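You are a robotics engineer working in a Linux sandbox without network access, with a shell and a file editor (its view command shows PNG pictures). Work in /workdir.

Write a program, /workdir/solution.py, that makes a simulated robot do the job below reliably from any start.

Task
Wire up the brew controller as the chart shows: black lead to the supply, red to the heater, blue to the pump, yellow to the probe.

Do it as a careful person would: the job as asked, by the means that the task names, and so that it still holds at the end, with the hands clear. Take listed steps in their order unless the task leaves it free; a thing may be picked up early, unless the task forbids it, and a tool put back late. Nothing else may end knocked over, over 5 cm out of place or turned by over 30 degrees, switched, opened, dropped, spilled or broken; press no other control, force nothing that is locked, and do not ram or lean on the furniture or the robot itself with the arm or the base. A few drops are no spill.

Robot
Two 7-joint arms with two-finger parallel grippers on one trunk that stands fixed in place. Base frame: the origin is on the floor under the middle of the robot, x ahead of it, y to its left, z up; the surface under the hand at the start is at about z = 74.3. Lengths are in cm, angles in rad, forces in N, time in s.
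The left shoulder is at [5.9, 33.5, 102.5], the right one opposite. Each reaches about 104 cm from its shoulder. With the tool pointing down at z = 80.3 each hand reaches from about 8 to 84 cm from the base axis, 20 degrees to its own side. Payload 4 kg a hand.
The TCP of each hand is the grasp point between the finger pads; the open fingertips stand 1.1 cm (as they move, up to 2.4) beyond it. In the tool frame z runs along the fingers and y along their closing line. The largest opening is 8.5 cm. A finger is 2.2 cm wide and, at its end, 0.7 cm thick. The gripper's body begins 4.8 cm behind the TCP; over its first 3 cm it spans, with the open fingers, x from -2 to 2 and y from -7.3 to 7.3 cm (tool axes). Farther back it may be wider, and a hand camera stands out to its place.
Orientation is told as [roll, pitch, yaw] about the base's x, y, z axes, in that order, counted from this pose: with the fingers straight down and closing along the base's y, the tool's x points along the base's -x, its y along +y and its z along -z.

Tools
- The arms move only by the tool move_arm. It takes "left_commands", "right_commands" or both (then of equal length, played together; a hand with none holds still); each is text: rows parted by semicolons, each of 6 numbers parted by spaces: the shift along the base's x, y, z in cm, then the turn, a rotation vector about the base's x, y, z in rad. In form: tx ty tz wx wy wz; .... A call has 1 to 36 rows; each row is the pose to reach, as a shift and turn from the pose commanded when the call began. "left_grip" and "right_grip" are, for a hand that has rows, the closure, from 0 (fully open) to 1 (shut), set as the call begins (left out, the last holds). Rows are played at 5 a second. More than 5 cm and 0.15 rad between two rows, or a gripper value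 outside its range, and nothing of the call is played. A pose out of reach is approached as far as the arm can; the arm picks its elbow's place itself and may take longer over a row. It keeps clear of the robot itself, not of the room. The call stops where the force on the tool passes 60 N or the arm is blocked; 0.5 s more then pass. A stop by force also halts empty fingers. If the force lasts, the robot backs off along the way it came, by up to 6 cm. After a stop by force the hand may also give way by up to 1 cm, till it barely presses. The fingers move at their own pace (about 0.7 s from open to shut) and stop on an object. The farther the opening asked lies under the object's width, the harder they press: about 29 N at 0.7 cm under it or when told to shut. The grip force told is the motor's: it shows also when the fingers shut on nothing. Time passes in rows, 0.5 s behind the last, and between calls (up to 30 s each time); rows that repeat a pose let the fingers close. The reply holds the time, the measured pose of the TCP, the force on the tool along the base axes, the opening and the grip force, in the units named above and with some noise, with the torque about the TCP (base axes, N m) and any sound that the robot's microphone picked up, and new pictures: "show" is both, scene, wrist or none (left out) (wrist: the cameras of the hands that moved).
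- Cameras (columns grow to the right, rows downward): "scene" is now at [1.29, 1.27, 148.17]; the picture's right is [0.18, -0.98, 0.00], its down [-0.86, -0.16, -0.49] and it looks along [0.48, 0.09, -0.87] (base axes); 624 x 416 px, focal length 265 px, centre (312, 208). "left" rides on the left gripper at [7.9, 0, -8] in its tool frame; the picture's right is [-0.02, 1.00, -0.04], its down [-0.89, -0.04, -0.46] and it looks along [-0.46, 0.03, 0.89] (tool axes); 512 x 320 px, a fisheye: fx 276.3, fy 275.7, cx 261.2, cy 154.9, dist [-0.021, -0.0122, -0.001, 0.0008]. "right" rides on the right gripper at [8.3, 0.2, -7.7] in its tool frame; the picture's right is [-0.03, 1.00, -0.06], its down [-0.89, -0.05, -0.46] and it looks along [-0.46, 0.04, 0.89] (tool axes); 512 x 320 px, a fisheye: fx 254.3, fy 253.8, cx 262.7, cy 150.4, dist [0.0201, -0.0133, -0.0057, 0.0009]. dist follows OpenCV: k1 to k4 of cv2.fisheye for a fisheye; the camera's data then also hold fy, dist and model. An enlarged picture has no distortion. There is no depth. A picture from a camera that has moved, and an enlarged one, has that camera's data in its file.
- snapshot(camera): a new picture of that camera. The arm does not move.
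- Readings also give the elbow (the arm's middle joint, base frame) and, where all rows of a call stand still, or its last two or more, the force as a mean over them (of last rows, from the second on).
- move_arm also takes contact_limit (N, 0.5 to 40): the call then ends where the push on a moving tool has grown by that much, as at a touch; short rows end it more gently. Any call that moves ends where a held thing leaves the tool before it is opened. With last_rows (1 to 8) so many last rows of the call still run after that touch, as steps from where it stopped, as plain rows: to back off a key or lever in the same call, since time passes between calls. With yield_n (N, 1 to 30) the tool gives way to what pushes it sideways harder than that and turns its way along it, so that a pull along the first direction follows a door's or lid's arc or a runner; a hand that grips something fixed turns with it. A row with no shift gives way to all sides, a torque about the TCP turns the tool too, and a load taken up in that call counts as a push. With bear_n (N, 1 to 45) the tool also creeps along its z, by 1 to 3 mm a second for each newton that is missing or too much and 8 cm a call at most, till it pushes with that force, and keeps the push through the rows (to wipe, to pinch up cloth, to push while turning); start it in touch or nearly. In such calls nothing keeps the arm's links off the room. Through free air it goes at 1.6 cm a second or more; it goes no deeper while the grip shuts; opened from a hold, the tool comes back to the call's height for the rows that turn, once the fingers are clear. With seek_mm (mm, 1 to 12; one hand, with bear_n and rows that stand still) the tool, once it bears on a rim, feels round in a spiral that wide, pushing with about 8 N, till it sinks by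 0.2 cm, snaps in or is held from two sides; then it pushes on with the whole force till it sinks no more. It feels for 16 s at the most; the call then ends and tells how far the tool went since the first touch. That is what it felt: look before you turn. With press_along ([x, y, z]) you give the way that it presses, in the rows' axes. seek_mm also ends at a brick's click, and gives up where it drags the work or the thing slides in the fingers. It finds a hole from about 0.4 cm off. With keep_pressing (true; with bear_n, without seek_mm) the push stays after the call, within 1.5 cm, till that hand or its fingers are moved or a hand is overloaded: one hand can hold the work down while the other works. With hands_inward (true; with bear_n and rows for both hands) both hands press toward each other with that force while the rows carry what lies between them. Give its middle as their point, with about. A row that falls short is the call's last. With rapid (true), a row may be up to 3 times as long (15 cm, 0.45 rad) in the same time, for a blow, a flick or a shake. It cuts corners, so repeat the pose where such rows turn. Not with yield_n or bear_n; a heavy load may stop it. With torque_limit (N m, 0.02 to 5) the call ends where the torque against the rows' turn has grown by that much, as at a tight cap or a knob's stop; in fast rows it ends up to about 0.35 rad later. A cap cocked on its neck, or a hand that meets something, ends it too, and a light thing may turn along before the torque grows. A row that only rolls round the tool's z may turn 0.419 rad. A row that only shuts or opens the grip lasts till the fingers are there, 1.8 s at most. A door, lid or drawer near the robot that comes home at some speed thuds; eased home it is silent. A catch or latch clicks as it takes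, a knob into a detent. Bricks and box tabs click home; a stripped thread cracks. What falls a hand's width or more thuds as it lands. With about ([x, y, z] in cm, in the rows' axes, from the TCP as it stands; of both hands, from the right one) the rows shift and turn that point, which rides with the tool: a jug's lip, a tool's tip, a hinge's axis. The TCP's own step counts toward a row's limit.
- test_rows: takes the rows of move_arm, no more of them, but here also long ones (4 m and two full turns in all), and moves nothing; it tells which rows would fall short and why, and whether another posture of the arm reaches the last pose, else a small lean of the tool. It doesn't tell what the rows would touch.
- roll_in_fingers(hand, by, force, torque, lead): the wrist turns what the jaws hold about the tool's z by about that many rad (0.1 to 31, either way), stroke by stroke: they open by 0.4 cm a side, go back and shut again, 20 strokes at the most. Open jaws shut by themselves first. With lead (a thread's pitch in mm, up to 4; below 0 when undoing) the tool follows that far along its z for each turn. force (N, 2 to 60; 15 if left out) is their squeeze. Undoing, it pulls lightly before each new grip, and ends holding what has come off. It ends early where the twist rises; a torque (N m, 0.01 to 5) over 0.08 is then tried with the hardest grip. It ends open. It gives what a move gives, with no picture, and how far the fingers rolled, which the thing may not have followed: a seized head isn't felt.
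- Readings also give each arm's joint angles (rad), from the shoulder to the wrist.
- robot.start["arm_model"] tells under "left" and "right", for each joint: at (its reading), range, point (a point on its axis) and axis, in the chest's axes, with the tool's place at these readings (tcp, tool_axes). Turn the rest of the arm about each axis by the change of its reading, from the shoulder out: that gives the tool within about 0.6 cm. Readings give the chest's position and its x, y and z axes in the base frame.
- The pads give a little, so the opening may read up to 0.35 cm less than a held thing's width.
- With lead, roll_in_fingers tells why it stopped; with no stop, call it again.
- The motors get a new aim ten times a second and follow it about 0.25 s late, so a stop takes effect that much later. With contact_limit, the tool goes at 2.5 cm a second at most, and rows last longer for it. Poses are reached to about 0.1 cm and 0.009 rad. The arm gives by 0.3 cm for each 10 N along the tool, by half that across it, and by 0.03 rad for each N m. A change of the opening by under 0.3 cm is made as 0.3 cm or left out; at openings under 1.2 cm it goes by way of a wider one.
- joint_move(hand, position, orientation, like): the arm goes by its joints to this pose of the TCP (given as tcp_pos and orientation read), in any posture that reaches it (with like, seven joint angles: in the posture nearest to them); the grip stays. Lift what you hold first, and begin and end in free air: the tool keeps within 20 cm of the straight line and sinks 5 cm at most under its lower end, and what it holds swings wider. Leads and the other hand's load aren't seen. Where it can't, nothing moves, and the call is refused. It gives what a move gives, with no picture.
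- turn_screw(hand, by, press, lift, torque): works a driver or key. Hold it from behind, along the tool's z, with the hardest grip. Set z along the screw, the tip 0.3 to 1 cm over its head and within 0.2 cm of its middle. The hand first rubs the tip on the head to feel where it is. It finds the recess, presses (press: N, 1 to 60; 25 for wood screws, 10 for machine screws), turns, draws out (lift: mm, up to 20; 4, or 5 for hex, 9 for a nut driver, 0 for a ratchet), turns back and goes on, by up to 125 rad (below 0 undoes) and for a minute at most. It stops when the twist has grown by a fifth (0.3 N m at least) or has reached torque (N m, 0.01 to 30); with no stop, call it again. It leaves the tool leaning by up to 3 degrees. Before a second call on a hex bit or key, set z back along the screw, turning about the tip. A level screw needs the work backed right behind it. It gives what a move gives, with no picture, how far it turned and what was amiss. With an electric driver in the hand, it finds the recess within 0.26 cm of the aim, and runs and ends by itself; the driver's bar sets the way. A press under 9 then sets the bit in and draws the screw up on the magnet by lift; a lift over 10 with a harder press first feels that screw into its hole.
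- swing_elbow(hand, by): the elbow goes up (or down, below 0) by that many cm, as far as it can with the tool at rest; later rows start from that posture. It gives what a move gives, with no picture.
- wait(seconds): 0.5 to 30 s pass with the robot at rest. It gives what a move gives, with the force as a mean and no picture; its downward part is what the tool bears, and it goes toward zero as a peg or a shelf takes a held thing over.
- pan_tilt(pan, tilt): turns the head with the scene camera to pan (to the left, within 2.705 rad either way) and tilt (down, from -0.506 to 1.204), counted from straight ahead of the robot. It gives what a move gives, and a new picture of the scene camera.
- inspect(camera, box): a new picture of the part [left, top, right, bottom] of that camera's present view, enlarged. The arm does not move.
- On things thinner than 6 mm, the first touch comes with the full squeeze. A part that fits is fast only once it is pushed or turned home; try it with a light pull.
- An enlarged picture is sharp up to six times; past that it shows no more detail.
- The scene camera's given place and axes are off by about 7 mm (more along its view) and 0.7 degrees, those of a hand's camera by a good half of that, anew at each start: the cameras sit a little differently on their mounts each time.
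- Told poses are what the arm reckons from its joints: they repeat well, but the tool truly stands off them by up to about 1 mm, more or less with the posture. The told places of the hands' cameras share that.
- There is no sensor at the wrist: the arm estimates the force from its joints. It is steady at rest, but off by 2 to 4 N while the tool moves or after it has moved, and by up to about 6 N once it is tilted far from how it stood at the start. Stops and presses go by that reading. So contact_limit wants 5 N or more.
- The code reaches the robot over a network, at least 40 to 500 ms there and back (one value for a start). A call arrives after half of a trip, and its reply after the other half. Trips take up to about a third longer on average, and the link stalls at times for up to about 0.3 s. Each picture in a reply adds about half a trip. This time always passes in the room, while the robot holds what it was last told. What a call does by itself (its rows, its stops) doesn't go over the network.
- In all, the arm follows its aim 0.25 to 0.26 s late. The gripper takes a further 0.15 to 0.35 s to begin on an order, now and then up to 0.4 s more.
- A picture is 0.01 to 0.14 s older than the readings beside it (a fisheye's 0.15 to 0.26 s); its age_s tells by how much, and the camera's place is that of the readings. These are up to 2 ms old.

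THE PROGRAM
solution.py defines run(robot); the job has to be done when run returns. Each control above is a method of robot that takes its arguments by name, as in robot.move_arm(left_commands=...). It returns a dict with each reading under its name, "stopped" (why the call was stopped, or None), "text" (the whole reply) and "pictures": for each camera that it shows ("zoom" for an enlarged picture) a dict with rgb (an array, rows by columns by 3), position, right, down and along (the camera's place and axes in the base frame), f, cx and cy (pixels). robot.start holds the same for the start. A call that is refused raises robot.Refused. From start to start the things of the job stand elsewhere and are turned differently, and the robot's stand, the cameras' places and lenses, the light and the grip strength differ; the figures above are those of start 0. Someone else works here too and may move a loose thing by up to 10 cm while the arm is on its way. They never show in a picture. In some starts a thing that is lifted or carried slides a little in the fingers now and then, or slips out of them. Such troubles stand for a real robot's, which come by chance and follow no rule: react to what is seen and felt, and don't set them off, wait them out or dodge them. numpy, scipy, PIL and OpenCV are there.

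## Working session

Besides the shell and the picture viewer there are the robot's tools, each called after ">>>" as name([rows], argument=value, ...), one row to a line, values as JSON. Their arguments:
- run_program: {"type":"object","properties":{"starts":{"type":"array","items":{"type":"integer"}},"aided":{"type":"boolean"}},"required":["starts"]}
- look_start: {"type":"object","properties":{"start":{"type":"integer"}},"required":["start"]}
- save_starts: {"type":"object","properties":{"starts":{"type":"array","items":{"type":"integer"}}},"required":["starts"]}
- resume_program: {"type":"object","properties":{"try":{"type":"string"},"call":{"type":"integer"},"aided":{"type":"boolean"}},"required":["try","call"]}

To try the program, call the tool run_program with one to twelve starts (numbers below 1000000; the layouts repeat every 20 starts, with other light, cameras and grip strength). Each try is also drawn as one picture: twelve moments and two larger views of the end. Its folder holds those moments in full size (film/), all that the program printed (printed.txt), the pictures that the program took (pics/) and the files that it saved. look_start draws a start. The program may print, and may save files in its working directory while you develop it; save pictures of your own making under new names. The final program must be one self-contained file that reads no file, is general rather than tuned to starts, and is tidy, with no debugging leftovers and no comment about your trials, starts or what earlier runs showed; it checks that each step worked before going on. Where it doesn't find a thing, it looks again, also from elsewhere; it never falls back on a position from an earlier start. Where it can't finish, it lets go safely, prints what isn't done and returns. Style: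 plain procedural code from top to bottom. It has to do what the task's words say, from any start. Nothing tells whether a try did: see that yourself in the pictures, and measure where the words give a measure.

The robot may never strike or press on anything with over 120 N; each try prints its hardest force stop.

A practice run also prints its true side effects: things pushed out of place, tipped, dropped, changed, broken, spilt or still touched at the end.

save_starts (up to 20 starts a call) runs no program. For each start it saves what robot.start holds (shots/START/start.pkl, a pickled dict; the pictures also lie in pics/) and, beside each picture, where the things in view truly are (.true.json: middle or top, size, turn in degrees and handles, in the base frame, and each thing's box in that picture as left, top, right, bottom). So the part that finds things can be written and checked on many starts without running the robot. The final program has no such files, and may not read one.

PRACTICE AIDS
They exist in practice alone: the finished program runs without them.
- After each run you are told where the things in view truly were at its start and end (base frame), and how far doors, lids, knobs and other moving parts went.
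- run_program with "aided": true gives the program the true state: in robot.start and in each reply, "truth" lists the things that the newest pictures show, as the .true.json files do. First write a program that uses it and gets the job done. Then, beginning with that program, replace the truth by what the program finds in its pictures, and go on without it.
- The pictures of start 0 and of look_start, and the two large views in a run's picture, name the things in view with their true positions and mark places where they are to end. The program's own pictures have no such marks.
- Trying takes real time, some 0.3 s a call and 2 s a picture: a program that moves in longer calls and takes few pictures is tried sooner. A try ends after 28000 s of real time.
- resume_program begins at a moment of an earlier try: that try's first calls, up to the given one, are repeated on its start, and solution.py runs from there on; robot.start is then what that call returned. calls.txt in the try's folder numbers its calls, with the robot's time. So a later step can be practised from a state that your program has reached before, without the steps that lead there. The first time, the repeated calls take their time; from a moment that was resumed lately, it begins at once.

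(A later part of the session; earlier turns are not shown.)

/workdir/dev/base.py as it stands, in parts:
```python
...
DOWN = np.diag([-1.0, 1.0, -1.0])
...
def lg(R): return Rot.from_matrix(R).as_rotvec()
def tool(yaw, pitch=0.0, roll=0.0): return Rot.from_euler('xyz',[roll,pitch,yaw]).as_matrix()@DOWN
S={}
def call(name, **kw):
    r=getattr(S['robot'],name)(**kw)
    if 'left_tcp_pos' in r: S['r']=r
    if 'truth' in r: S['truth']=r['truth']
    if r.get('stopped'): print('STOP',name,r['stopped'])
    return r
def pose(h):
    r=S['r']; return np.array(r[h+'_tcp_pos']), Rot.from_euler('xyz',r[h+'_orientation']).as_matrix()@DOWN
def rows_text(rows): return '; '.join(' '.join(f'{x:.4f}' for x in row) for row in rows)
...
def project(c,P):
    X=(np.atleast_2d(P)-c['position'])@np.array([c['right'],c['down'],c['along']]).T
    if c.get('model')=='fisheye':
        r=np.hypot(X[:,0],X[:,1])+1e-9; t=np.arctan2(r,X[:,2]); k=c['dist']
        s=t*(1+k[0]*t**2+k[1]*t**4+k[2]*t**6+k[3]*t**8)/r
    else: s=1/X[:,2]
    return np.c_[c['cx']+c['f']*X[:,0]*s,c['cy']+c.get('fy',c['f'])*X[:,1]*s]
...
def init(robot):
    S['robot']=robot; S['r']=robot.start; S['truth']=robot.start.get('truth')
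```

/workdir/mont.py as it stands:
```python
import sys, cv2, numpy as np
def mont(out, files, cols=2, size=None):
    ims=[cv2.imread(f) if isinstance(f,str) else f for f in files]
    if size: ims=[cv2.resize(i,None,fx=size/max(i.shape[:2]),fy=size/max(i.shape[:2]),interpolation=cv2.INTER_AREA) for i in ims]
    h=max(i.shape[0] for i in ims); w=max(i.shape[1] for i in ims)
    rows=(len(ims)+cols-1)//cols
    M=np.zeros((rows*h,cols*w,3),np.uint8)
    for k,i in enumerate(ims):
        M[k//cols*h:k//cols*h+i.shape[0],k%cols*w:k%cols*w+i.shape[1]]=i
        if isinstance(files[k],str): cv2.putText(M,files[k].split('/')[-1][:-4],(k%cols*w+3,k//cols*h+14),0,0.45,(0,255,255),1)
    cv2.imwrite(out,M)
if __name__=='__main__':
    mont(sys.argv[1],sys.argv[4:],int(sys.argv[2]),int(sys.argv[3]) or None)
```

View /workdir/view/m.png

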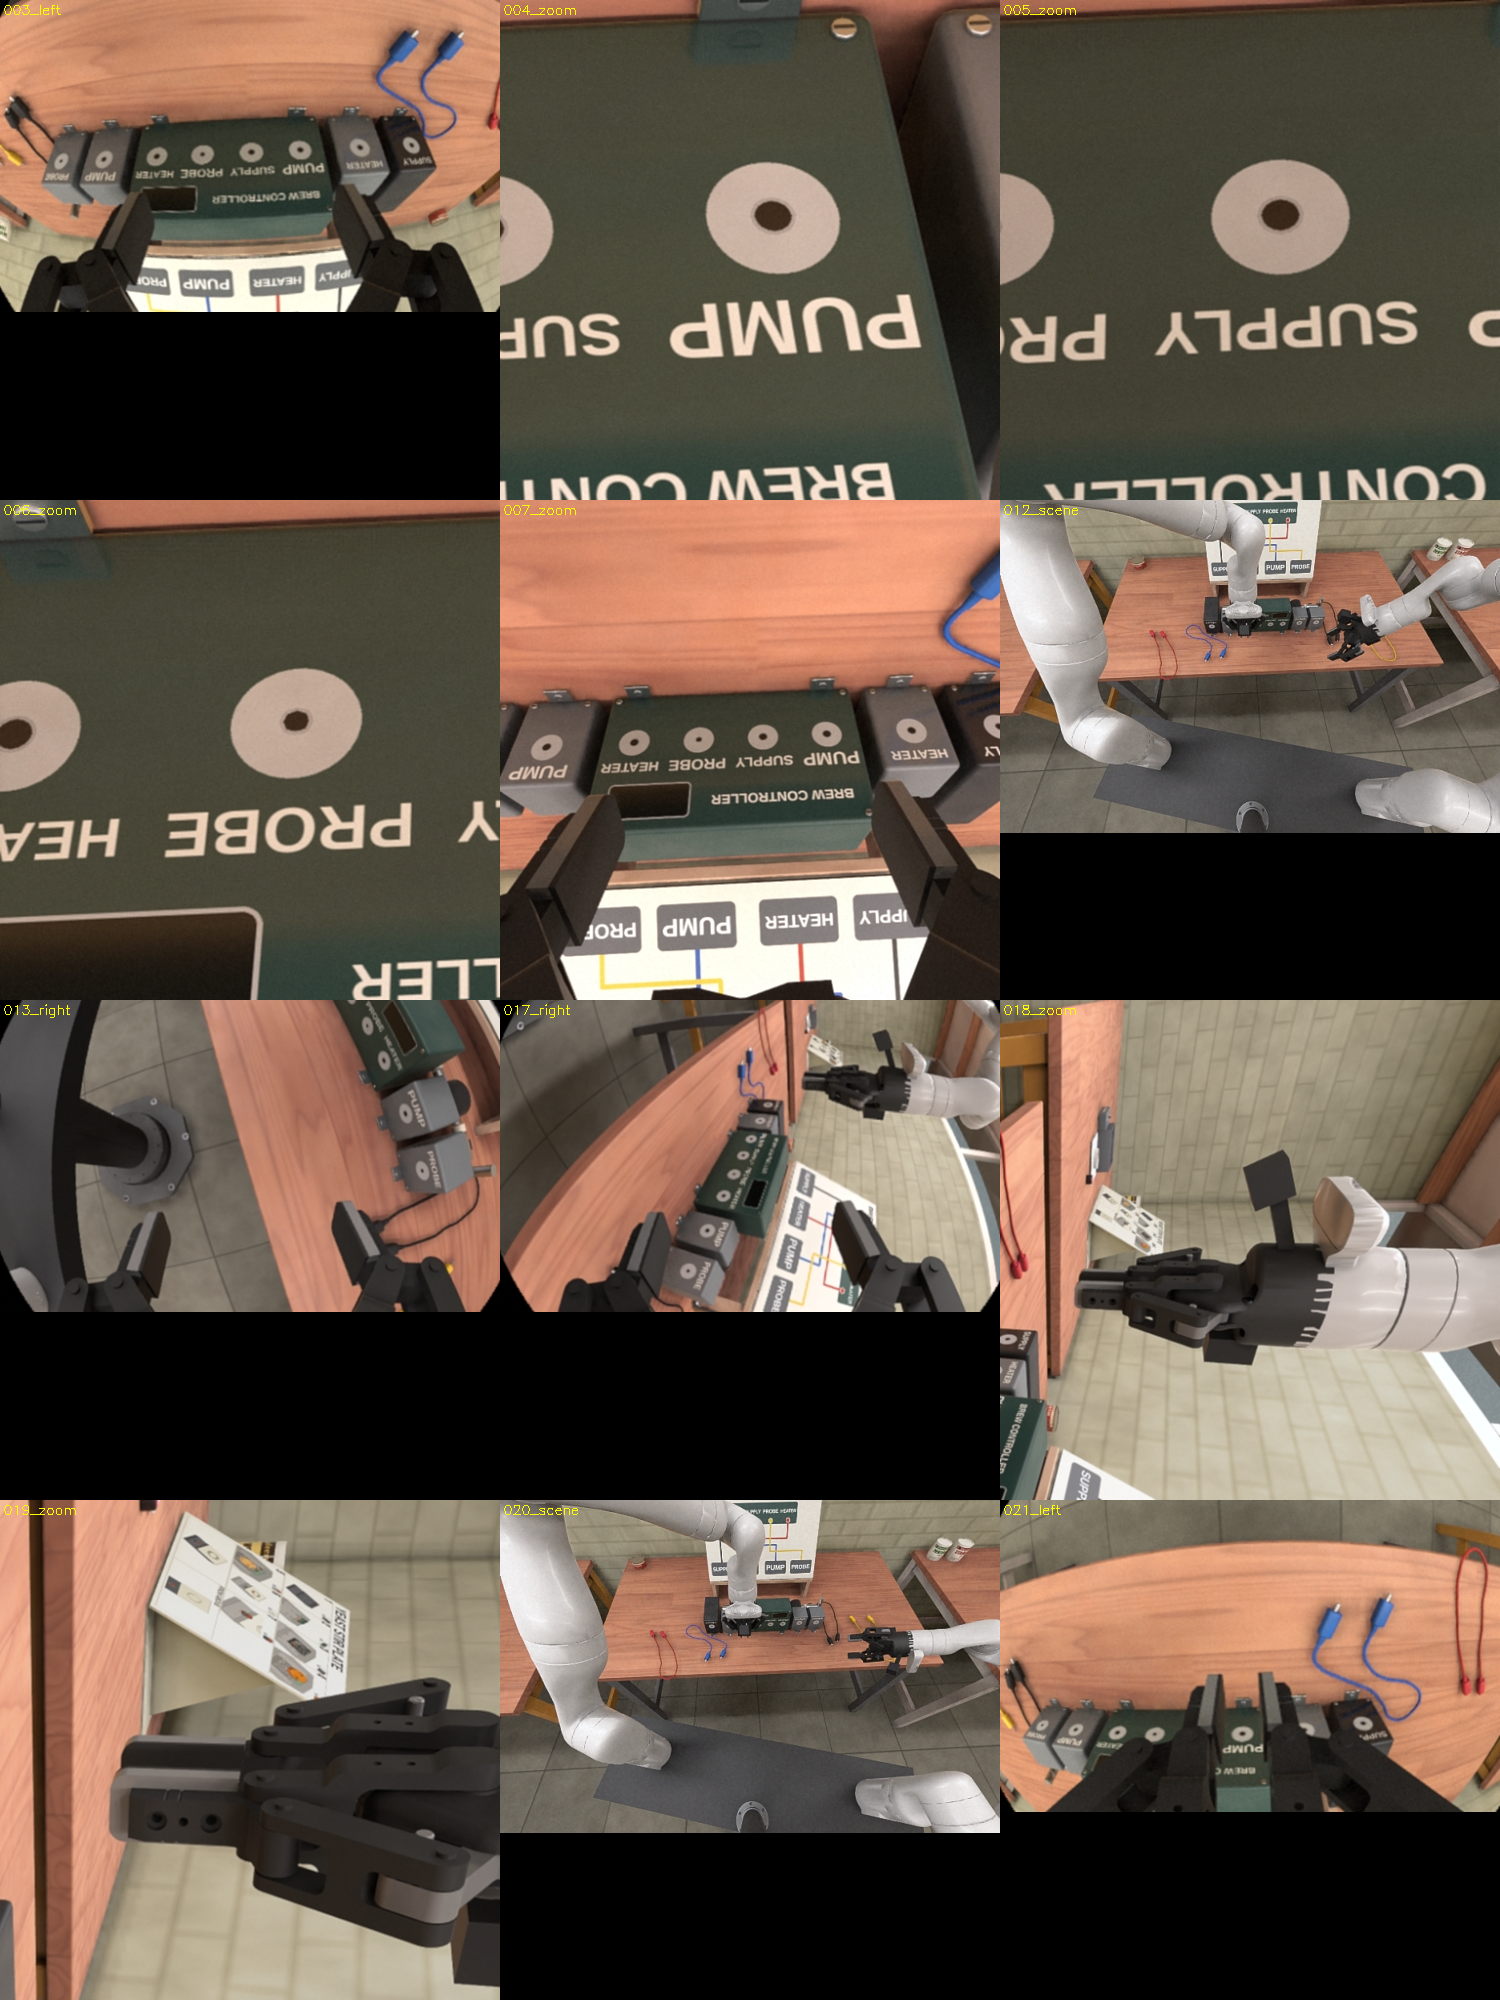

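```bash
cd /workdir; cat > dev/e2.py <<'EOF'
def go2(pl,Rl,pr,Rr,**kw):
    a={}; T={'left':(np.array(pl,float),Rl),'right':(np.array(pr,float),Rr)}; n=1
    for h,(p,R) in T.items():
        p0,R0=pose(h); T[h]=np.r_[p-p0,lg(R@R0.T)]
        n=max(n,int(np.ceil(max(np.linalg.norm(T[h][:3])/4.5,np.linalg.norm(T[h][3:])/0.14))))
    r=call('move_arm',**{h+'_commands':rows_text([T[h]*i/n for i in range(1,n+1)]) for h in T},**kw)
    print([ (r[h+'_tcp_pos'],r[h+'_joint angles']) for h in T]); return r
def run(robot):
    init(robot); D={}
    t=time.time()
    go2([18,66,108],tool(0.6),[18,-66,108],tool(-0.6))
    c=call('pan_tilt',pan=0.0,tilt=0.88)['pictures']['scene']
    D['head']=c; D['tiles']=[]
    for y in (50,0,-50):
        P=np.array([[x,y+dy,75] for x in (30,95) for dy in (-30,30)])
        uv=project(c,P); lo=np.maximum(uv.min(0),0); hi=np.minimum(uv.max(0),[624,416])
        D['tiles'].append(call('inspect',camera='scene',box=[int(lo[0]),int(lo[1]),int(hi[0]),int(hi[1])])['pictures']['zoom'])
    D['truth']=S['truth']
    pickle.dump(D,open('survey.pkl','wb')); print(time.time()-t)
EOF
cat dev/base.py dev/e2.py > solution.py
```

```text
(no output)
```

>>> run_program(starts=[1,12], aided=true)

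```text
start 1: the program ran to its end; ended at 7 s after 5 calls; force stops 0; side effects: none; picture: runs/005_start1/film.png
truly, at the start (base frame, cm): black lead middle [48.9, -42.3, 74.9]; black plug middle [41.8, -30.3, 75.4], turned -129.0 degrees; black plug middle [37.4, -37.1, 75.4], turned -106.0 degrees; red lead middle [57.6, 16.5, 74.9]; red plug middle [71.3, 16.9, 75.4], turned -86.0 degrees; red plug middle [69.1, 11.3, 75.4], turned -87.0 degrees; blue lead middle [65.0, 9.1, 75.1]; blue plug middle [55.3, 10.5, 75.4], turned -121.0 degrees; blue plug middle [51.6, 10.6, 75.4], turned -142.0 degrees; yellow lead middle [52.3, -67.2, 74.9]; yellow plug middle [63.3, -57.2, 75.4], turned -55.0 degrees; yellow plug middle [66.0, -69.9, 75.4], turned -82.0 degrees
truly, at the end (base frame, cm): black lead middle [48.9, -42.3, 74.9]; black plug middle [41.8, -30.3, 75.4], turned -129.0 degrees; black plug middle [37.4, -37.1, 75.4], turned -106.0 degrees; red lead middle [57.6, 16.5, 74.9]; red plug middle [71.3, 16.9, 75.4], turned -86.0 degrees; red plug middle [69.1, 11.3, 75.4], turned -87.0 degrees; blue lead middle [65.0, 9.1, 75.1]; blue plug middle [55.3, 10.5, 75.4], turned -121.0 degrees; blue plug middle [51.6, 10.6, 75.4], turned -142.0 degrees; yellow lead middle [52.3, -67.2, 74.9]; yellow plug middle [63.3, -57.2, 75.4], turned -55.0 degrees; yellow plug middle [66.0, -69.9, 75.4], turned -82.0 degrees
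[([18.01, 66.02, 108.08], [0.873, -0.73, 1.244, 1.67, 0.693, 1.709, 2.93]), ([17.98, -65.96, 107.99], [-2.082, 0.911, -2.021, 1.625, 0.848, 1.885, 2.724])]
5.2135255336761475

start 12: the program ran to its end; ended at 6 s after 5 calls; force stops 0; side effects: none; picture: runs/005_start12/film.png
truly, at the start (base frame, cm): black lead middle [80.6, -3.0, 74.7]; black plug middle [68.7, 2.0, 75.2], turned -96.0 degrees; black plug middle [67.2, -3.6, 75.2], turned -118.0 degrees; red lead middle [47.7, 76.7, 74.7]; red plug middle [61.2, 75.0, 75.2], turned -104.0 degrees; red plug middle [58.9, 70.9, 75.2], turned -114.0 degrees; blue lead middle [62.4, 61.1, 74.7]; blue plug middle [48.7, 60.6, 75.2], turned -82.0 degrees; blue plug middle [50.8, 56.6, 75.2], turned -90.0 degrees; yellow lead middle [74.9, -10.7, 74.8]; yellow plug middle [82.4, -1.0, 75.2], turned -68.0 degrees; yellow plug middle [90.0, -7.7, 75.2], turned -69.0 degrees
truly, at the end (base frame, cm): black lead middle [80.6, -3.0, 74.7]; black plug middle [68.7, 2.0, 75.2], turned -96.0 degrees; black plug middle [67.2, -3.6, 75.2], turned -118.0 degrees; red lead middle [47.7, 76.7, 74.7]; red plug middle [61.2, 75.0, 75.2], turned -104.0 degrees; red plug middle [58.9, 70.9, 75.2], turned -114.0 degrees; blue lead middle [62.4, 61.1, 74.7]; blue plug middle [48.7, 60.6, 75.2], turned -82.0 degrees; blue plug middle [50.8, 56.6, 75.2], turned -90.0 degrees; yellow lead middle [74.9, -10.7, 74.8]; yellow plug middle [82.4, -1.0, 75.2], turned -68.0 degrees; yellow plug middle [90.0, -7.7, 75.2], turned -69.0 degrees
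[([17.99, 65.99, 107.99], [-0.475, 0.112, 0.853, 1.665, -0.086, 1.405, -2.402]), ([18.05, -65.93, 108.03], [-0.421, 0.112, 0.915, 1.67, -0.093, 1.401, -2.389])]
4.516822338104248
```

```bash
cd /workdir; ls runs/005_start1 runs/005_start1/pics; python3 mont.py view/m.png 2 0 runs/005_start1/pics/002_scene.png runs/005_start1/pics/00[345]_zoom.png runs/005_start12/pics/002_scene.png runs/005_start12/pics/003_zoom.png; python3 -c "
import pickle
for s in range(20):
    d=pickle.load(open(f'shots/{s}/start.pkl','rb')); print(s,d['left_joint angles'],d['right_joint angles'])"
```

```text
runs/005_start1:
calls.txt
film
film.png
pics
printed.txt
solution.py
survey.pkl

runs/005_start1/pics:
000_left.json
000_left.png
000_right.json
000_right.png
000_scene.json
000_scene.png
003_scene.json
003_scene.png
004_zoom.json
004_zoom.png
005_zoom.json
005_zoom.png
006_zoom.json
006_zoom.png
0 [-0.188, 0.229, -0.709, 1.456, 0.148, 1.511, 2.625] [0.295, 0.339, -0.344, 1.185, 0.113, 1.635, 2.527]
1 [0.4, 0.641, -0.304, 0.883, 0.18, 1.639, 2.508] [-0.953, 0.635, -1.648, 1.59, 0.634, 1.6, 2.45]
2 [-0.068, 0.302, -0.691, 1.422, 0.19, 1.485, 2.519] [-0.871, 0.368, -1.562, 1.511, 0.368, 1.623, 2.47]
3 [0.026, 0.367, -0.648, 1.501, 0.223, 1.346, 2.447] [-0.419, 0.382, -1.159, 1.492, 0.349, 1.494, 2.402]
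4 [0.086, 0.312, -0.522, 1.44, 0.155, 1.433, 2.532] [-0.187, 0.239, -0.719, 1.491, 0.157, 1.47, 2.609]
5 [-0.03, 0.351, -0.689, 1.501, 0.223, 1.37, 2.468] [-0.696, 0.091, 0.07, 1.696, -0.007, 1.353, -2.374]
6 [-0.216, 0.442, -0.719, 1.419, 0.29, 1.388, 2.632] [-0.374, 0.288, -0.981, 1.497, 0.239, 1.482, 2.532]
7 [0.141, 0.368, -0.572, 1.292, 0.197, 1.536, 2.452] [-0.377, 0.435, -0.874, 1.466, 0.333, 1.396, 2.632]
8 [0.12, 0.368, -0.546, 1.466, 0.192, 1.361, 2.466] [-0.218, 0.232, -0.724, 1.564, 0.155, 1.405, 2.623]
9 [0.227, 0.353, -0.449, 1.229, 0.15, 1.593, 2.492] [-0.223, 0.213, -0.724, 1.459, 0.14, 1.524, 2.646]
10 [-0.325, 0.344, -1.052, 1.363, 0.298, 1.6, 2.449] [-0.408, 0.424, -0.873, 1.513, 0.328, 1.358, 2.651]
11 [2.138, -0.712, 1.223, 1.477, 0.698, 1.868, 2.367] [0.703, 0.22, 0.007, 1.271, -0.002, 1.651, 2.447]
12 [-0.019, 0.145, 0.48, 1.527, -0.066, 1.487, -2.641] [-0.012, 0.422, 0.559, 1.316, -0.22, 1.463, -2.587]
13 [-0.052, 0.304, -0.682, 1.4, 0.19, 1.504, 2.522] [-0.518, 0.529, -1.162, 1.452, 0.483, 1.473, 2.501]
14 [0.045, 0.305, -0.578, 1.391, 0.166, 1.492, 2.529] [-0.211, 0.218, -0.723, 1.431, 0.143, 1.546, 2.637]
15 [-0.548, 0.403, -0.998, 1.497, 0.34, 1.424, 2.679] [0.298, 0.382, -0.386, 1.29, 0.143, 1.496, 2.468]
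16 [2.119, -0.672, 1.335, 1.566, 0.658, 1.719, 2.409] [0.066, 0.377, -0.639, 1.417, 0.223, 1.422, 2.436]
17 [2.197, -0.555, 1.288, 1.618, 0.532, 1.674, 2.241] [0.7, 0.246, -0.024, 1.243, 0.005, 1.655, 2.419]
18 [-0.469, 0.473, -1.066, 1.389, 0.41, 1.515, 2.571] [0.642, 0.171, -0.019, 1.346, 0.003, 1.625, 2.482]
19 [-0.063, 0.208, -0.524, 1.566, 0.105, 1.396, 2.67] [0.639, 0.206, -0.058, 1.279, 0.012, 1.656, 2.447][ WARN:0@0.007] global loadsave.cpp:275 findDecoder imread_('runs/005_start1/pics/002_scene.png'): can't open/read file: check file path/integrity
Traceback (most recent call last):
  File "/workdir/mont.py", line 13, in <module>
    mont(sys.argv[1],sys.argv[4:],int(sys.argv[2]),int(sys.argv[3]) or None)
    ~~~~^^^^^^^^^^^^^^^^^^^^^^^^^^^^^^^^^^^^^^^^^^^^^^^^^^^^^^^^^^^^^^^^^^^^
  File "/workdir/mont.py", line 5, in mont
    h=max(i.shape[0] for i in ims); w=max(i.shape[1] for i in ims)
  File "/workdir/mont.py", line 5, in <genexpr>
    h=max(i.shape[0] for i in ims); w=max(i.shape[1] for i in ims)
          ^^^^^^^
AttributeError: 'NoneType' object has no attribute 'shape'
```

View /workdir/view/m.png

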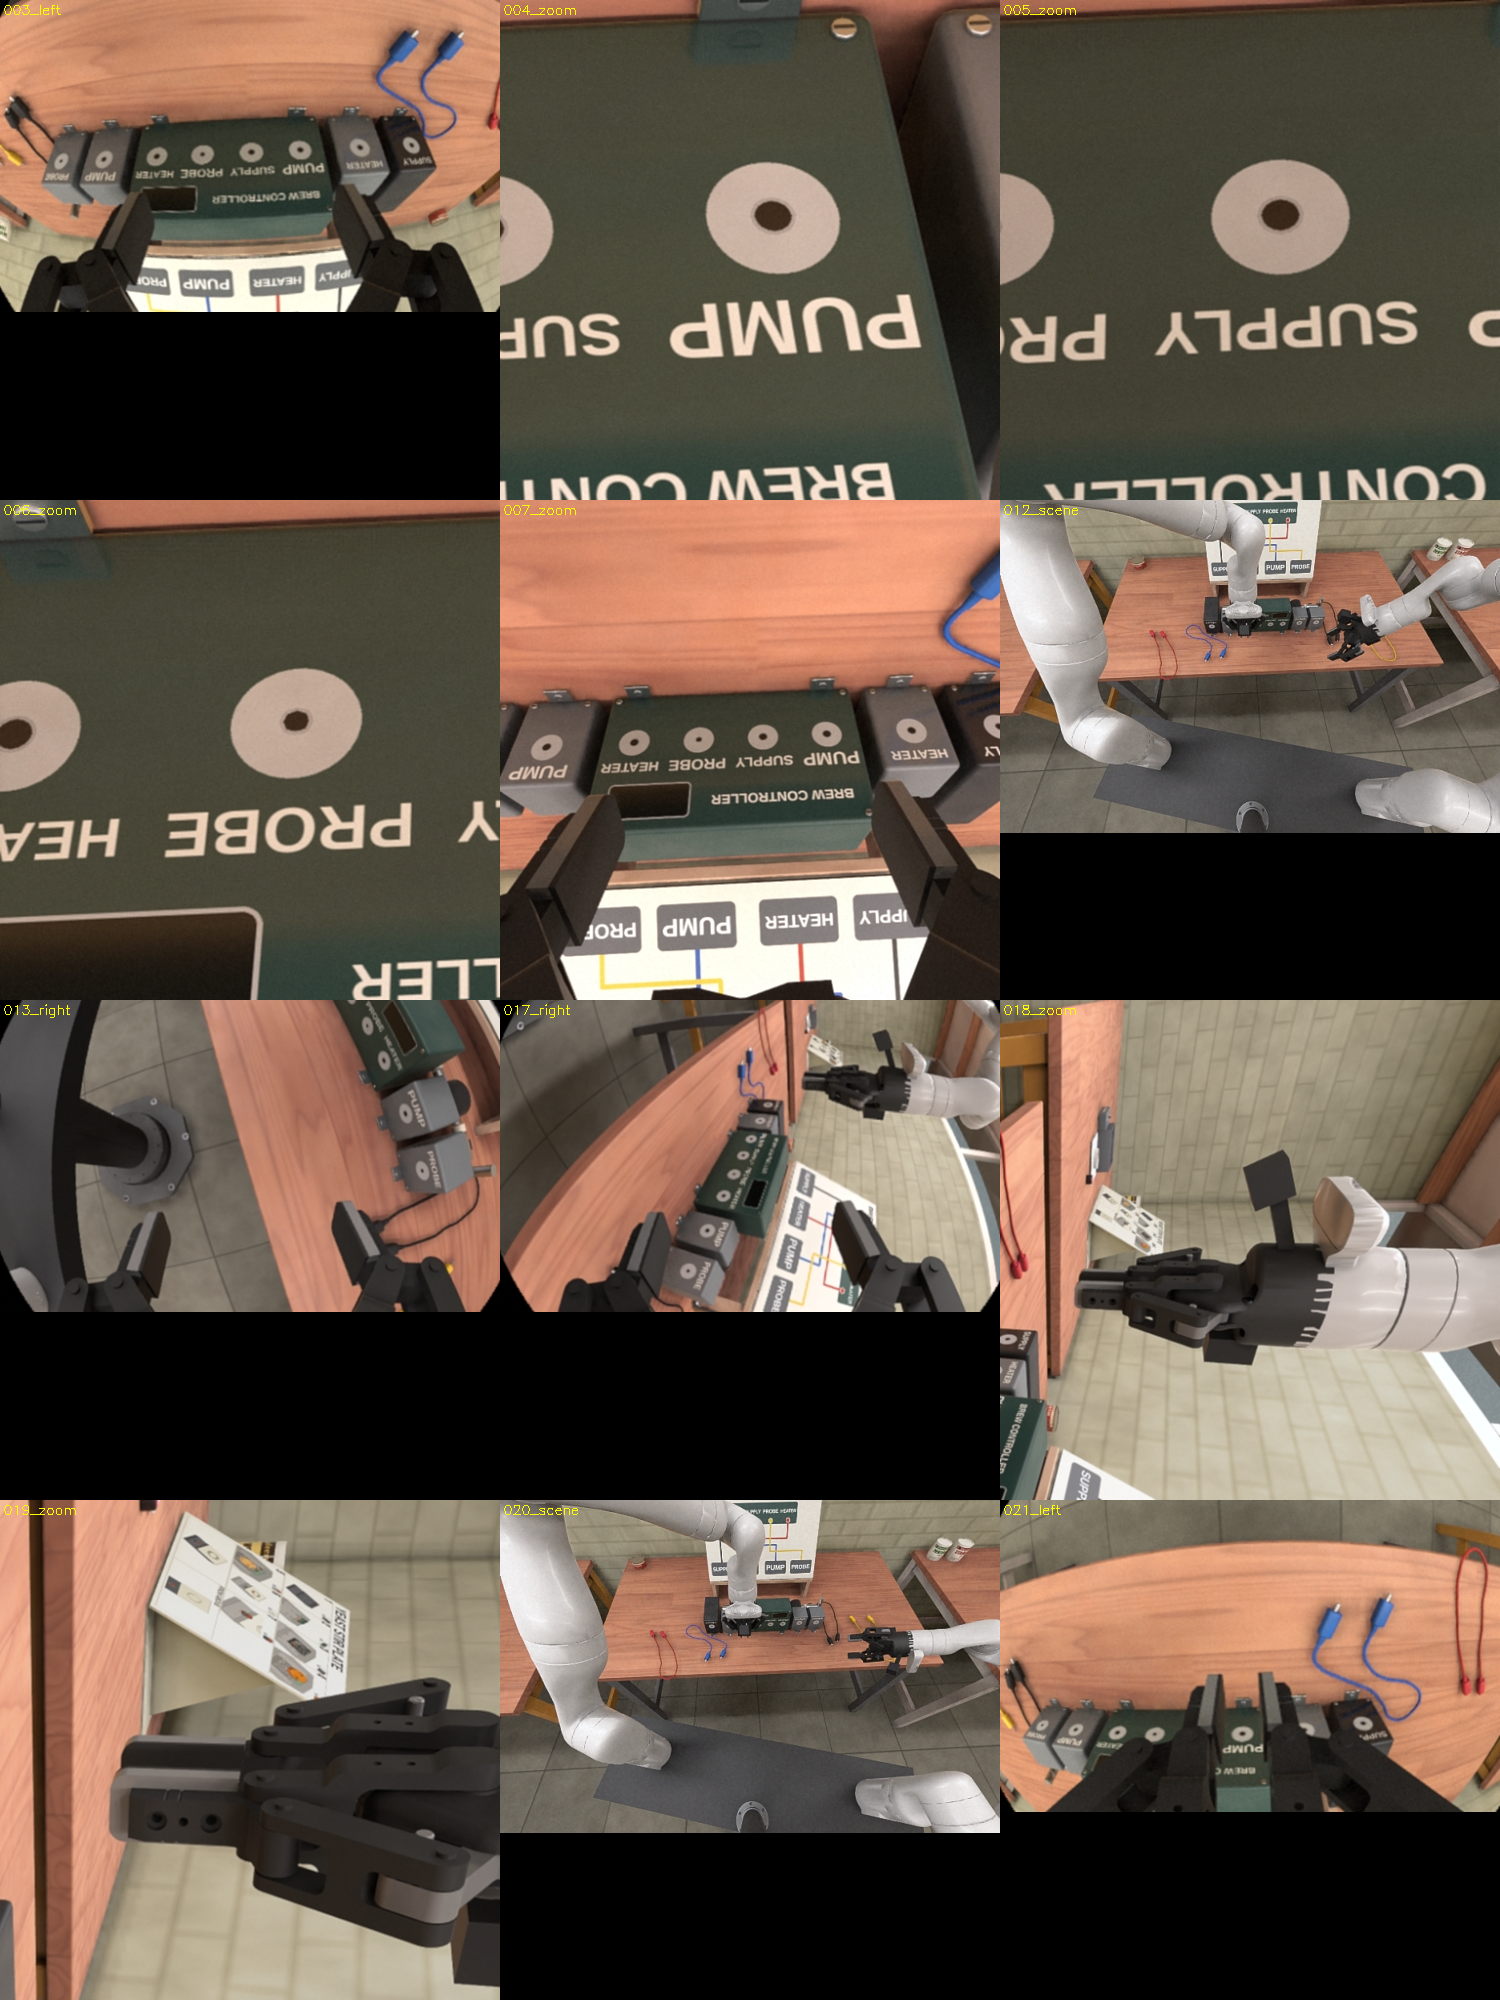

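```bash
cd /workdir; rm view/m.png; cat runs/005_start1/calls.txt; python3 mont.py view/m.png 2 0 runs/005_start1/pics/003_scene.png runs/005_start1/pics/00[456]_zoom.png
```

```text
1 5.3 s move_arm
2 6.6 s pan_tilt
3 6.7 s inspect
4 6.8 s inspect
5 7.0 s inspect
```

View /workdir/view/m.png

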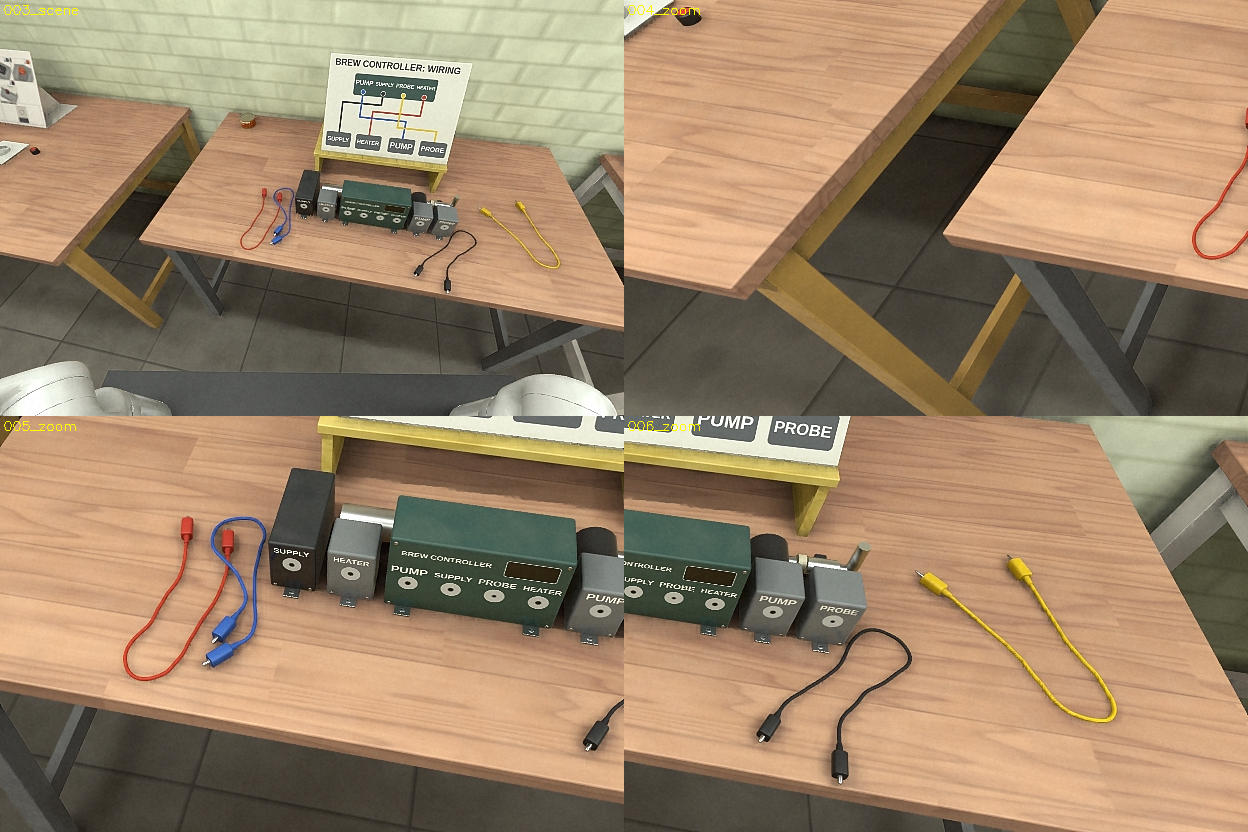

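```bash
cd /workdir; cat > dev/kin.py <<'EOF'
SIDE={'left':1,'right':-1}
def unit(v): return np.asarray(v,float)/np.linalg.norm(v)
def swept(a,b,axis): return np.arctan2(np.cross(a,b)@axis,a@b)
def joints(h,p,R):
    s=SIDE[h]; d=p-30.95*R[:,2]-np.array([6.0,33.0*s,102.5]); L=np.linalg.norm(d)
    if not 28<L<73.3: return None
    az=np.arctan2(d[1],d[0]); out=np.array([np.cos(az),np.sin(az),0]); m=np.array([-out[1],out[0],0])
    q4=np.arccos((L*L-42.08**2-31.44**2)/(2*42.08*31.44))
    q2=np.arccos(d[2]/L)-np.arctan2(31.44*np.sin(q4),42.08+31.44*np.cos(q4))
    f=out*np.sin(q2+q4)+np.array([0,0,np.cos(q2+q4)])
    a=unit(np.cross(f,R[:,2]))
    return np.array([-s*az,q2,0,q4,s*swept(m,a,f),np.arccos(f@R[:,2]),s*swept(a,-R[:,1],R[:,2])])
def rpy(R): return Rot.from_matrix(R@DOWN).as_euler('xyz')
def go2(pl,Rl,pr,Rr,**kw):
    a={}; T={'left':(np.array(pl,float),Rl),'right':(np.array(pr,float),Rr)}; n=1
    for h,(p,R) in T.items():
        p0,R0=pose(h); T[h]=np.r_[p-p0,lg(R@R0.T)]
        n=max(n,int(np.ceil(max(np.linalg.norm(T[h][:3])/4.5,np.linalg.norm(T[h][3:])/0.14))))
    return call('move_arm',**{h+'_commands':rows_text([T[h]*i/n for i in range(1,n+1)]) for h in T},**kw)
def park_both():
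    go2([32,66,106],pose('left')[1],[32,-66,106],pose('right')[1])
    for h,s in SIDE.items():
        p=np.array([32,66*s,106.]); R=tool(np.pi+0.9*s); q=joints(h,p,R)
        r=call('joint_move',hand=h,position=p.tolist(),orientation=rpy(R).tolist(),like=q.tolist())
        print(h,np.round(q,2),r[h+'_joint angles'],r[h+'_tcp_pos'],r['time_s'])
def tile(c,P):
    uv=project(c,P); lo=np.maximum(uv.min(0),0); hi=np.minimum(uv.max(0),[624,416])
    return call('inspect',camera='scene',box=[int(lo[0]),int(lo[1]),int(hi[0]),int(hi[1])])['pictures']['zoom']
EOF
cat > dev/e2.py <<'EOF'
def run(robot):
    init(robot); D={}
    park_both()
    c=call('pan_tilt',pan=0.0,tilt=0.88)['pictures']['scene']
    D['head']=c; D['tiles']=[]
    D['truth']=S['truth']
    D['row']=tile(c,np.array([[x,y,79] for x in (50,85) for y in (-55,55)]))
    pickle.dump(D,open('survey.pkl','wb'))
EOF
cat dev/base.py dev/kin.py dev/e2.py > solution.py
```

```text
(no output)
```

>>> run_program(starts=[11,12,1], aided=true)

```text
start 11: the program ran to its end; ended at 27 s after 5 calls; force stops 0; side effects: none; picture: runs/006_start11/film.png
truly, at the start (base frame, cm): black lead middle [70.9, -14.8, 74.2]; black plug middle [59.4, -8.2, 74.7], turned -111.0 degrees; black plug middle [59.1, -10.1, 74.7], turned -114.0 degrees; red lead middle [35.5, 47.6, 74.2]; red plug middle [32.7, 60.9, 74.7], turned 6.0 degrees; red plug middle [44.3, 57.4, 74.7], turned -81.0 degrees; blue lead middle [61.6, 52.8, 74.2]; blue plug middle [50.0, 49.3, 74.7], turned -45.0 degrees; blue plug middle [50.1, 44.8, 74.7], turned -64.0 degrees; yellow lead middle [69.0, -33.3, 74.2]; yellow plug middle [73.5, -21.7, 74.7], turned -39.0 degrees; yellow plug middle [79.4, -23.4, 74.7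], turned -58.0 degrees
truly, at the end (base frame, cm): black lead middle [70.9, -14.8, 74.2]; black plug middle [59.4, -8.2, 74.7], turned -111.0 degrees; black plug middle [59.1, -10.1, 74.7], turned -114.0 degrees; red lead middle [35.5, 47.6, 74.2]; red plug middle [32.7, 60.9, 74.7], turned 6.0 degrees; red plug middle [44.3, 57.4, 74.7], turned -81.0 degrees; blue lead middle [61.6, 52.8, 74.2]; blue plug middle [50.0, 49.3, 74.7], turned -45.0 degrees; blue plug middle [50.1, 44.8, 74.7], turned -64.0 degrees; yellow lead middle [69.0, -33.3, 74.2]; yellow plug middle [73.5, -21.7, 74.7], turned -39.0 degrees; yellow plug middle [79.4, -23.4, 74.7], turned -58.0 degrees
left [-0.9   0.27  0.    1.5   0.    1.37  0.  ] [-0.874, 0.269, 0.047, 1.496, -0.016, 1.379, 0.021] [31.99, 66.04, 106.03] 15.1
right [-0.9   0.27  0.    1.5  -0.    1.37  0.  ] [-0.86, 0.267, 0.059, 1.496, -0.014, 1.381, 0.026] [31.99, -65.96, 106.1] 24.9

start 12: the program ran to its end; ended at 18 s after 5 calls; force stops 0; side effects: none; picture: runs/006_start12/film.png
truly, at the start (base frame, cm): black lead middle [80.6, -3.0, 74.7]; black plug middle [68.7, 2.0, 75.2], turned -96.0 degrees; black plug middle [67.2, -3.6, 75.2], turned -118.0 degrees; red lead middle [47.7, 76.7, 74.7]; red plug middle [61.2, 75.0, 75.2], turned -104.0 degrees; red plug middle [58.9, 70.9, 75.2], turned -114.0 degrees; blue lead middle [62.4, 61.1, 74.7]; blue plug middle [48.7, 60.6, 75.2], turned -82.0 degrees; blue plug middle [50.8, 56.6, 75.2], turned -90.0 degrees; yellow lead middle [74.9, -10.7, 74.8]; yellow plug middle [82.4, -1.0, 75.2], turned -68.0 degrees; yellow plug middle [90.0, -7.7, 75.2], turned -69.0 degrees
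truly, at the end (base frame, cm): black lead middle [80.6, -3.0, 74.7]; black plug middle [68.7, 2.0, 75.2], turned -96.0 degrees; black plug middle [67.2, -3.6, 75.2], turned -118.0 degrees; red lead middle [47.7, 76.7, 74.7]; red plug middle [61.2, 75.0, 75.2], turned -104.0 degrees; red plug middle [58.9, 70.9, 75.2], turned -114.0 degrees; blue lead middle [62.4, 61.1, 74.7]; blue plug middle [48.7, 60.6, 75.2], turned -82.0 degrees; blue plug middle [50.8, 56.6, 75.2], turned -90.0 degrees; yellow lead middle [74.9, -10.7, 74.8]; yellow plug middle [82.4, -1.0, 75.2], turned -68.0 degrees; yellow plug middle [90.0, -7.7, 75.2], turned -69.0 degrees
left [-0.9   0.27  0.    1.5   0.    1.37  0.  ] [-0.892, 0.269, 0.021, 1.497, -0.003, 1.377, 0.014] [31.96, 66.02, 105.99] 8.8
right [-0.9   0.27  0.    1.5  -0.    1.37  0.  ] [-0.887, 0.269, 0.023, 1.497, -0.002, 1.375, 0.005] [32.04, -65.99, 105.98] 15.7

start 1: the program ran to its end; ended at 26 s after 5 calls; force stops 0; side effects: none; picture: runs/006_start1/film.png
truly, at the start (base frame, cm): black lead middle [48.9, -42.3, 74.9]; black plug middle [41.8, -30.3, 75.4], turned -129.0 degrees; black plug middle [37.4, -37.1, 75.4], turned -106.0 degrees; red lead middle [57.6, 16.5, 74.9]; red plug middle [71.3, 16.9, 75.4], turned -86.0 degrees; red plug middle [69.1, 11.3, 75.4], turned -87.0 degrees; blue lead middle [65.0, 9.1, 75.1]; blue plug middle [55.3, 10.5, 75.4], turned -121.0 degrees; blue plug middle [51.6, 10.6, 75.4], turned -142.0 degrees; yellow lead middle [52.3, -67.2, 74.9]; yellow plug middle [63.3, -57.2, 75.4], turned -55.0 degrees; yellow plug middle [66.0, -69.9, 75.4], turned -82.0 degrees
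truly, at the end (base frame, cm): black lead middle [48.9, -42.3, 74.9]; black plug middle [41.8, -30.3, 75.4], turned -129.0 degrees; black plug middle [37.4, -37.1, 75.4], turned -106.0 degrees; red lead middle [57.6, 16.5, 74.9]; red plug middle [71.3, 16.9, 75.4], turned -86.0 degrees; red plug middle [69.1, 11.3, 75.4], turned -87.0 degrees; blue lead middle [65.0, 9.1, 75.1]; blue plug middle [55.3, 10.5, 75.4], turned -121.0 degrees; blue plug middle [51.6, 10.6, 75.4], turned -142.0 degrees; yellow lead middle [52.3, -67.2, 74.9]; yellow plug middle [63.3, -57.2, 75.4], turned -55.0 degrees; yellow plug middle [66.0, -69.9, 75.4], turned -82.0 degrees
left [-0.9   0.27  0.    1.5   0.    1.37  0.  ] [-0.932, 0.269, -0.035, 1.497, 0.009, 1.374, -0.005] [32.0, 65.95, 106.0] 15.3
right [-0.9   0.27  0.    1.5  -0.    1.37  0.  ] [-0.909, 0.271, -0.002, 1.496, 0.0, 1.377, 0.003] [32.02, -66.0, 106.02] 24.8
```

```bash
cd /workdir; cat > dev/rings.py <<'EOF'
from scipy.optimize import least_squares
from scipy import ndimage as ndi
UP=np.array([0,0,1.0])
def resample(c,P):
    uv=project(c,P.reshape(-1,3)).astype(np.float32).reshape(P.shape[:-1]+(2,))
    H,W=c['rgb'].shape[:2]
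    ok=(uv[...,0]>=0)&(uv[...,0]<=W-1)&(uv[...,1]>=0)&(uv[...,1]<=H-1)
    return cv2.remap(c['rgb'].astype(np.float32),uv[...,0]-PIX,uv[...,1]-PIX,cv2.INTER_LINEAR,borderMode=cv2.BORDER_REPLICATE),ok
PIX=0.5
def grid(o,a,b,ra,rb,res):
    u=np.arange(ra[0],ra[1]+res/2,res); v=np.arange(rb[0],rb[1]+res/2,res)
    return np.asarray(o,float)+u[None,:,None]*np.asarray(a,float)+v[:,None,None]*np.asarray(b,float)
def ring_score(grey,res,r):
    k=int(round(1.3*r/res)); y,x=np.mgrid[-k:k+1,-k:k+1]*res; d=np.hypot(x,y)
    t=np.clip((r-d)/res+0.5,0,1)-1.3*np.clip((0.25*r-d)/res+0.5,0,1)
    s=cv2.matchTemplate(grey,t.astype(np.float32),cv2.TM_CCOEFF_NORMED,mask=(d<=1.3*r).astype(np.float32))
    return np.pad(np.nan_to_num(s,posinf=0,neginf=0),k)
def rough_sockets(c):
    P=grid([0,0,79],[0,-1,0],[-1,0,0],(-70,70),(-95,-40),0.15)
    im,ok=resample(c,P); g=im.mean(2)
    s=ring_score(g,0.15,1.15)*ok
    pk=(s==ndi.maximum_filter(s,15))&(s>0.45)
    pts=P[pk]; sc=s[pk]; o=np.argsort(-sc)[:40]; pts=pts[o]; sc=sc[o]
    best=(0,None)
    for i in range(len(pts)):
        for j in range(len(pts)):
            d=pts[j]-pts[i]; L=np.linalg.norm(d)
            if not 36<L<52 or d[1]>-0.7*L: continue
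            t=(pts-pts[i])@d/L; off=np.abs((pts-pts[i])@np.cross(UP,d/L))
            m=np.flatnonzero((off<0.7)&(t>-0.1)&(t<L+0.1))[:8]
            if len(m)==8 and sc[m].sum()>best[0]: best=(sc[m].sum(),m[np.argsort(t[m])])
    if best[1] is None: return None
    print('ring scores',np.round(sc[best[1]],2),'other',np.round(np.delete(sc,best[1])[:3],2))
    return pts[best[1]]
def ring_centre(c,guess,n,search):
    e=np.cross(n,UP); res=0.05; w=search+1.7
    P=grid(guess,e,-UP,(-w,w),(-w,w),res); im,ok=resample(c,P)
    s=ring_score(im.mean(2),res,1.23)*ok; k=np.unravel_index(s.argmax(),s.shape)
    if s[k]<0.6: return None
    p=P[k]; a=np.linspace(0,2*np.pi,48,endpoint=False); r=np.arange(0.85,1.6,0.01)
    for _ in range(2):
        D=np.cos(a)[:,None]*e+np.sin(a)[:,None]*UP
        im,ok=resample(c,p+D[:,None]*r[None,:,None])
        if not ok.all(): return None
        fall=np.maximum(-ndi.gaussian_filter1d(im.mean(2),4,axis=1,order=1),0)
        wt=np.maximum(fall-0.5*fall.max(1,keepdims=True),0)+1e-9
        edge=wt@r/wt.sum(1)
        A=np.c_[np.cos(a),np.sin(a),np.ones(48),np.cos(2*a),np.sin(2*a)]
        x=np.linalg.lstsq(A,edge,rcond=None)[0]
        p=p+x[0]*e+x[1]*UP
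    rough=np.std(edge-A@x)
    return (p,x[2],rough,s[k]) if rough<0.03 else None
EOF
cat > dev/t1.py <<'EOF'
import glob
for f in sorted(glob.glob('runs/006*/survey.pkl')):
    D=pickle.load(open(f,'rb')); t=time.time(); s=rough_sockets(D['row']); print(f,D['row']['f'],time.time()-t)
    e=unit(s[-1]-s[0]); n=np.cross(UP,e); print(np.round(np.diff(s@e),2),np.round((s-s[0])@n,2),s.mean(0),np.arctan2(n[1],n[0]))
    print([None if m is None else np.round(m[1:],3).tolist() for m in [ring_centre(D['row'],p,n,0.8) for p in s]])
EOF
cat dev/base.py dev/kin.py dev/rings.py dev/t1.py > /tmp/t.py; python3 /tmp/t.py
```

```text
ring scores [0.81 0.86 0.86 0.86 0.82 0.8  0.74 0.65] other [0.61 0.58 0.57]
runs/006_start1/survey.pkl 479.5 0.08924531936645508
[7.21 7.03 5.21 5.06 5.18 7.18 7.18] [ 0.   -0.1  -0.09 -0.13 -0.2  -0.09 -0.04 -0.  ] [ 57.5    -19.0625  79.    ] -0.1953915545165731
[None, None, None, None, [1.199, 0.028, 0.926], [1.195, 0.028, 0.937], None, [1.201, 0.024, 0.937]]
ring scores [0.67 0.74 0.75 0.81 0.79 0.79 0.79 0.74] other [0.6  0.56 0.54]
runs/006_start11/survey.pkl 479.1 0.0804753303527832
[6.99 6.8  5.13 5.13 5.13 6.84 7.13] [ 0.    0.   -0.1  -0.07 -0.04 -0.01  0.04 -0.  ] [54.0125  16.95625 79.     ] 0.26015456374324336
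[None, None, None, None, None, [1.206, 0.026, 0.94], None, None]
ring scores [0.7  0.76 0.84 0.88 0.89 0.95 0.95 0.91] other [0.59 0.58 0.57]
runs/006_start12/survey.pkl 479.5 0.06411290168762207
[7.24 6.77 4.95 4.95 4.95 6.98 6.95] [ 0.   -0.08 -0.2  -0.17 -0.15 -0.13  0.01 -0.  ] [62.975 27.1   79.   ] 0.24072698806558668
[[1.167, 0.026, 0.918], [1.156, 0.025, 0.913], [1.155, 0.028, 0.916], [1.165, 0.029, 0.922], None, [1.164, 0.027, 0.918], [1.159, 0.029, 0.916], [1.15, 0.029, 0.899]]
```

```bash
cd /workdir; cat > dev/t2.py <<'EOF'
import json
def load(f):
    c=json.load(open(f+'.json')); c={k:(np.array(v) if isinstance(v,list) else v) for k,v in c.items()}; c['rgb']=cv2.imread(f+'.png')[:,:,::-1].copy(); return c
a=np.array([58.6,16.41,74.3]); e=np.array([4.763,-20.48,0]); e/=np.linalg.norm(e); n=np.cross([0,0,1],e)
sock=[a+e*t+[0,0,4.6] for t in (-11.46,-4.21,2.77,7.92,13.19,18.28,25.3,32.55)]
for PIX in (0,0.5):
    c=load('runs/004_start0/pics/003_left')
    for k in (2,3,4):
        z=load(f'runs/004_start0/pics/00{k+2}_zoom')
        m=ring_centre(c,sock[k],n,1.5); m2=ring_centre(z,m[0],n,0.3)
        print(PIX,k,np.round(project(c,m[0])-project(c,m2[0]),2),np.round(m[1:],3),np.round(m2[1:],3))
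print([None if m is None else np.round(m[1:],3).tolist() for m in [ring_centre(c,p,n,1.5) for p in sock]])
# side view of the gripper with a grid (cm, tool frame of left hand)
z=load('runs/004_start0/pics/018_zoom')
P=grid([45.08,11.96,92.01],[1,0,0],[0,0,-1],(-14,8),(-24,4),0.04)
im,ok=resample(z,P); im=(255*(im/255)**0.6).astype(np.uint8)[:,:,::-1].copy()
for x in range(-14,9,2):
    u=int((x+14)/0.04); cv2.line(im,(u,0),(u,700),(0,255,0),1); cv2.putText(im,str(-x),(u+2,12),0,0.4,(0,0,255),1)
for y in range(-24,5,2):
    v=int((y+24)/0.04); cv2.line(im,(0,v),(550,v),(0,255,0),1); cv2.putText(im,str(y),(2,v-2),0,0.4,(0,0,255),1)
cv2.imwrite('view/m.png',im)
EOF
cat dev/base.py dev/kin.py dev/rings.py dev/t2.py > /tmp/t.py; python3 /tmp/t.py
```

```text
0 2 [[-1.1  -0.42]] [1.234 0.015 0.946] [1.225 0.002 0.985]
0 3 [[-1.54 -0.16]] [1.247 0.015 0.95 ] [1.228 0.002 0.978]
0 4 [[-1.8  -0.03]] [1.232 0.017 0.935] [1.219 0.002 0.957]
0.5 2 [[-0.68 -0.01]] [1.233 0.015 0.947] [1.225 0.002 0.977]
0.5 3 [[-1.13  0.26]] [1.245 0.015 0.95 ] [1.228 0.002 0.977]
0.5 4 [[-1.38  0.39]] [1.229 0.017 0.936] [1.219e+00 1.000e-03 9.580e-01]
[[1.249, 0.009, 0.928], [1.232, 0.011, 0.917], [1.233, 0.015, 0.947], [1.245, 0.015, 0.95], [1.229, 0.017, 0.936], [1.218, 0.015, 0.947], [1.202, 0.008, 0.927], [1.203, 0.01, 0.919]]
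```

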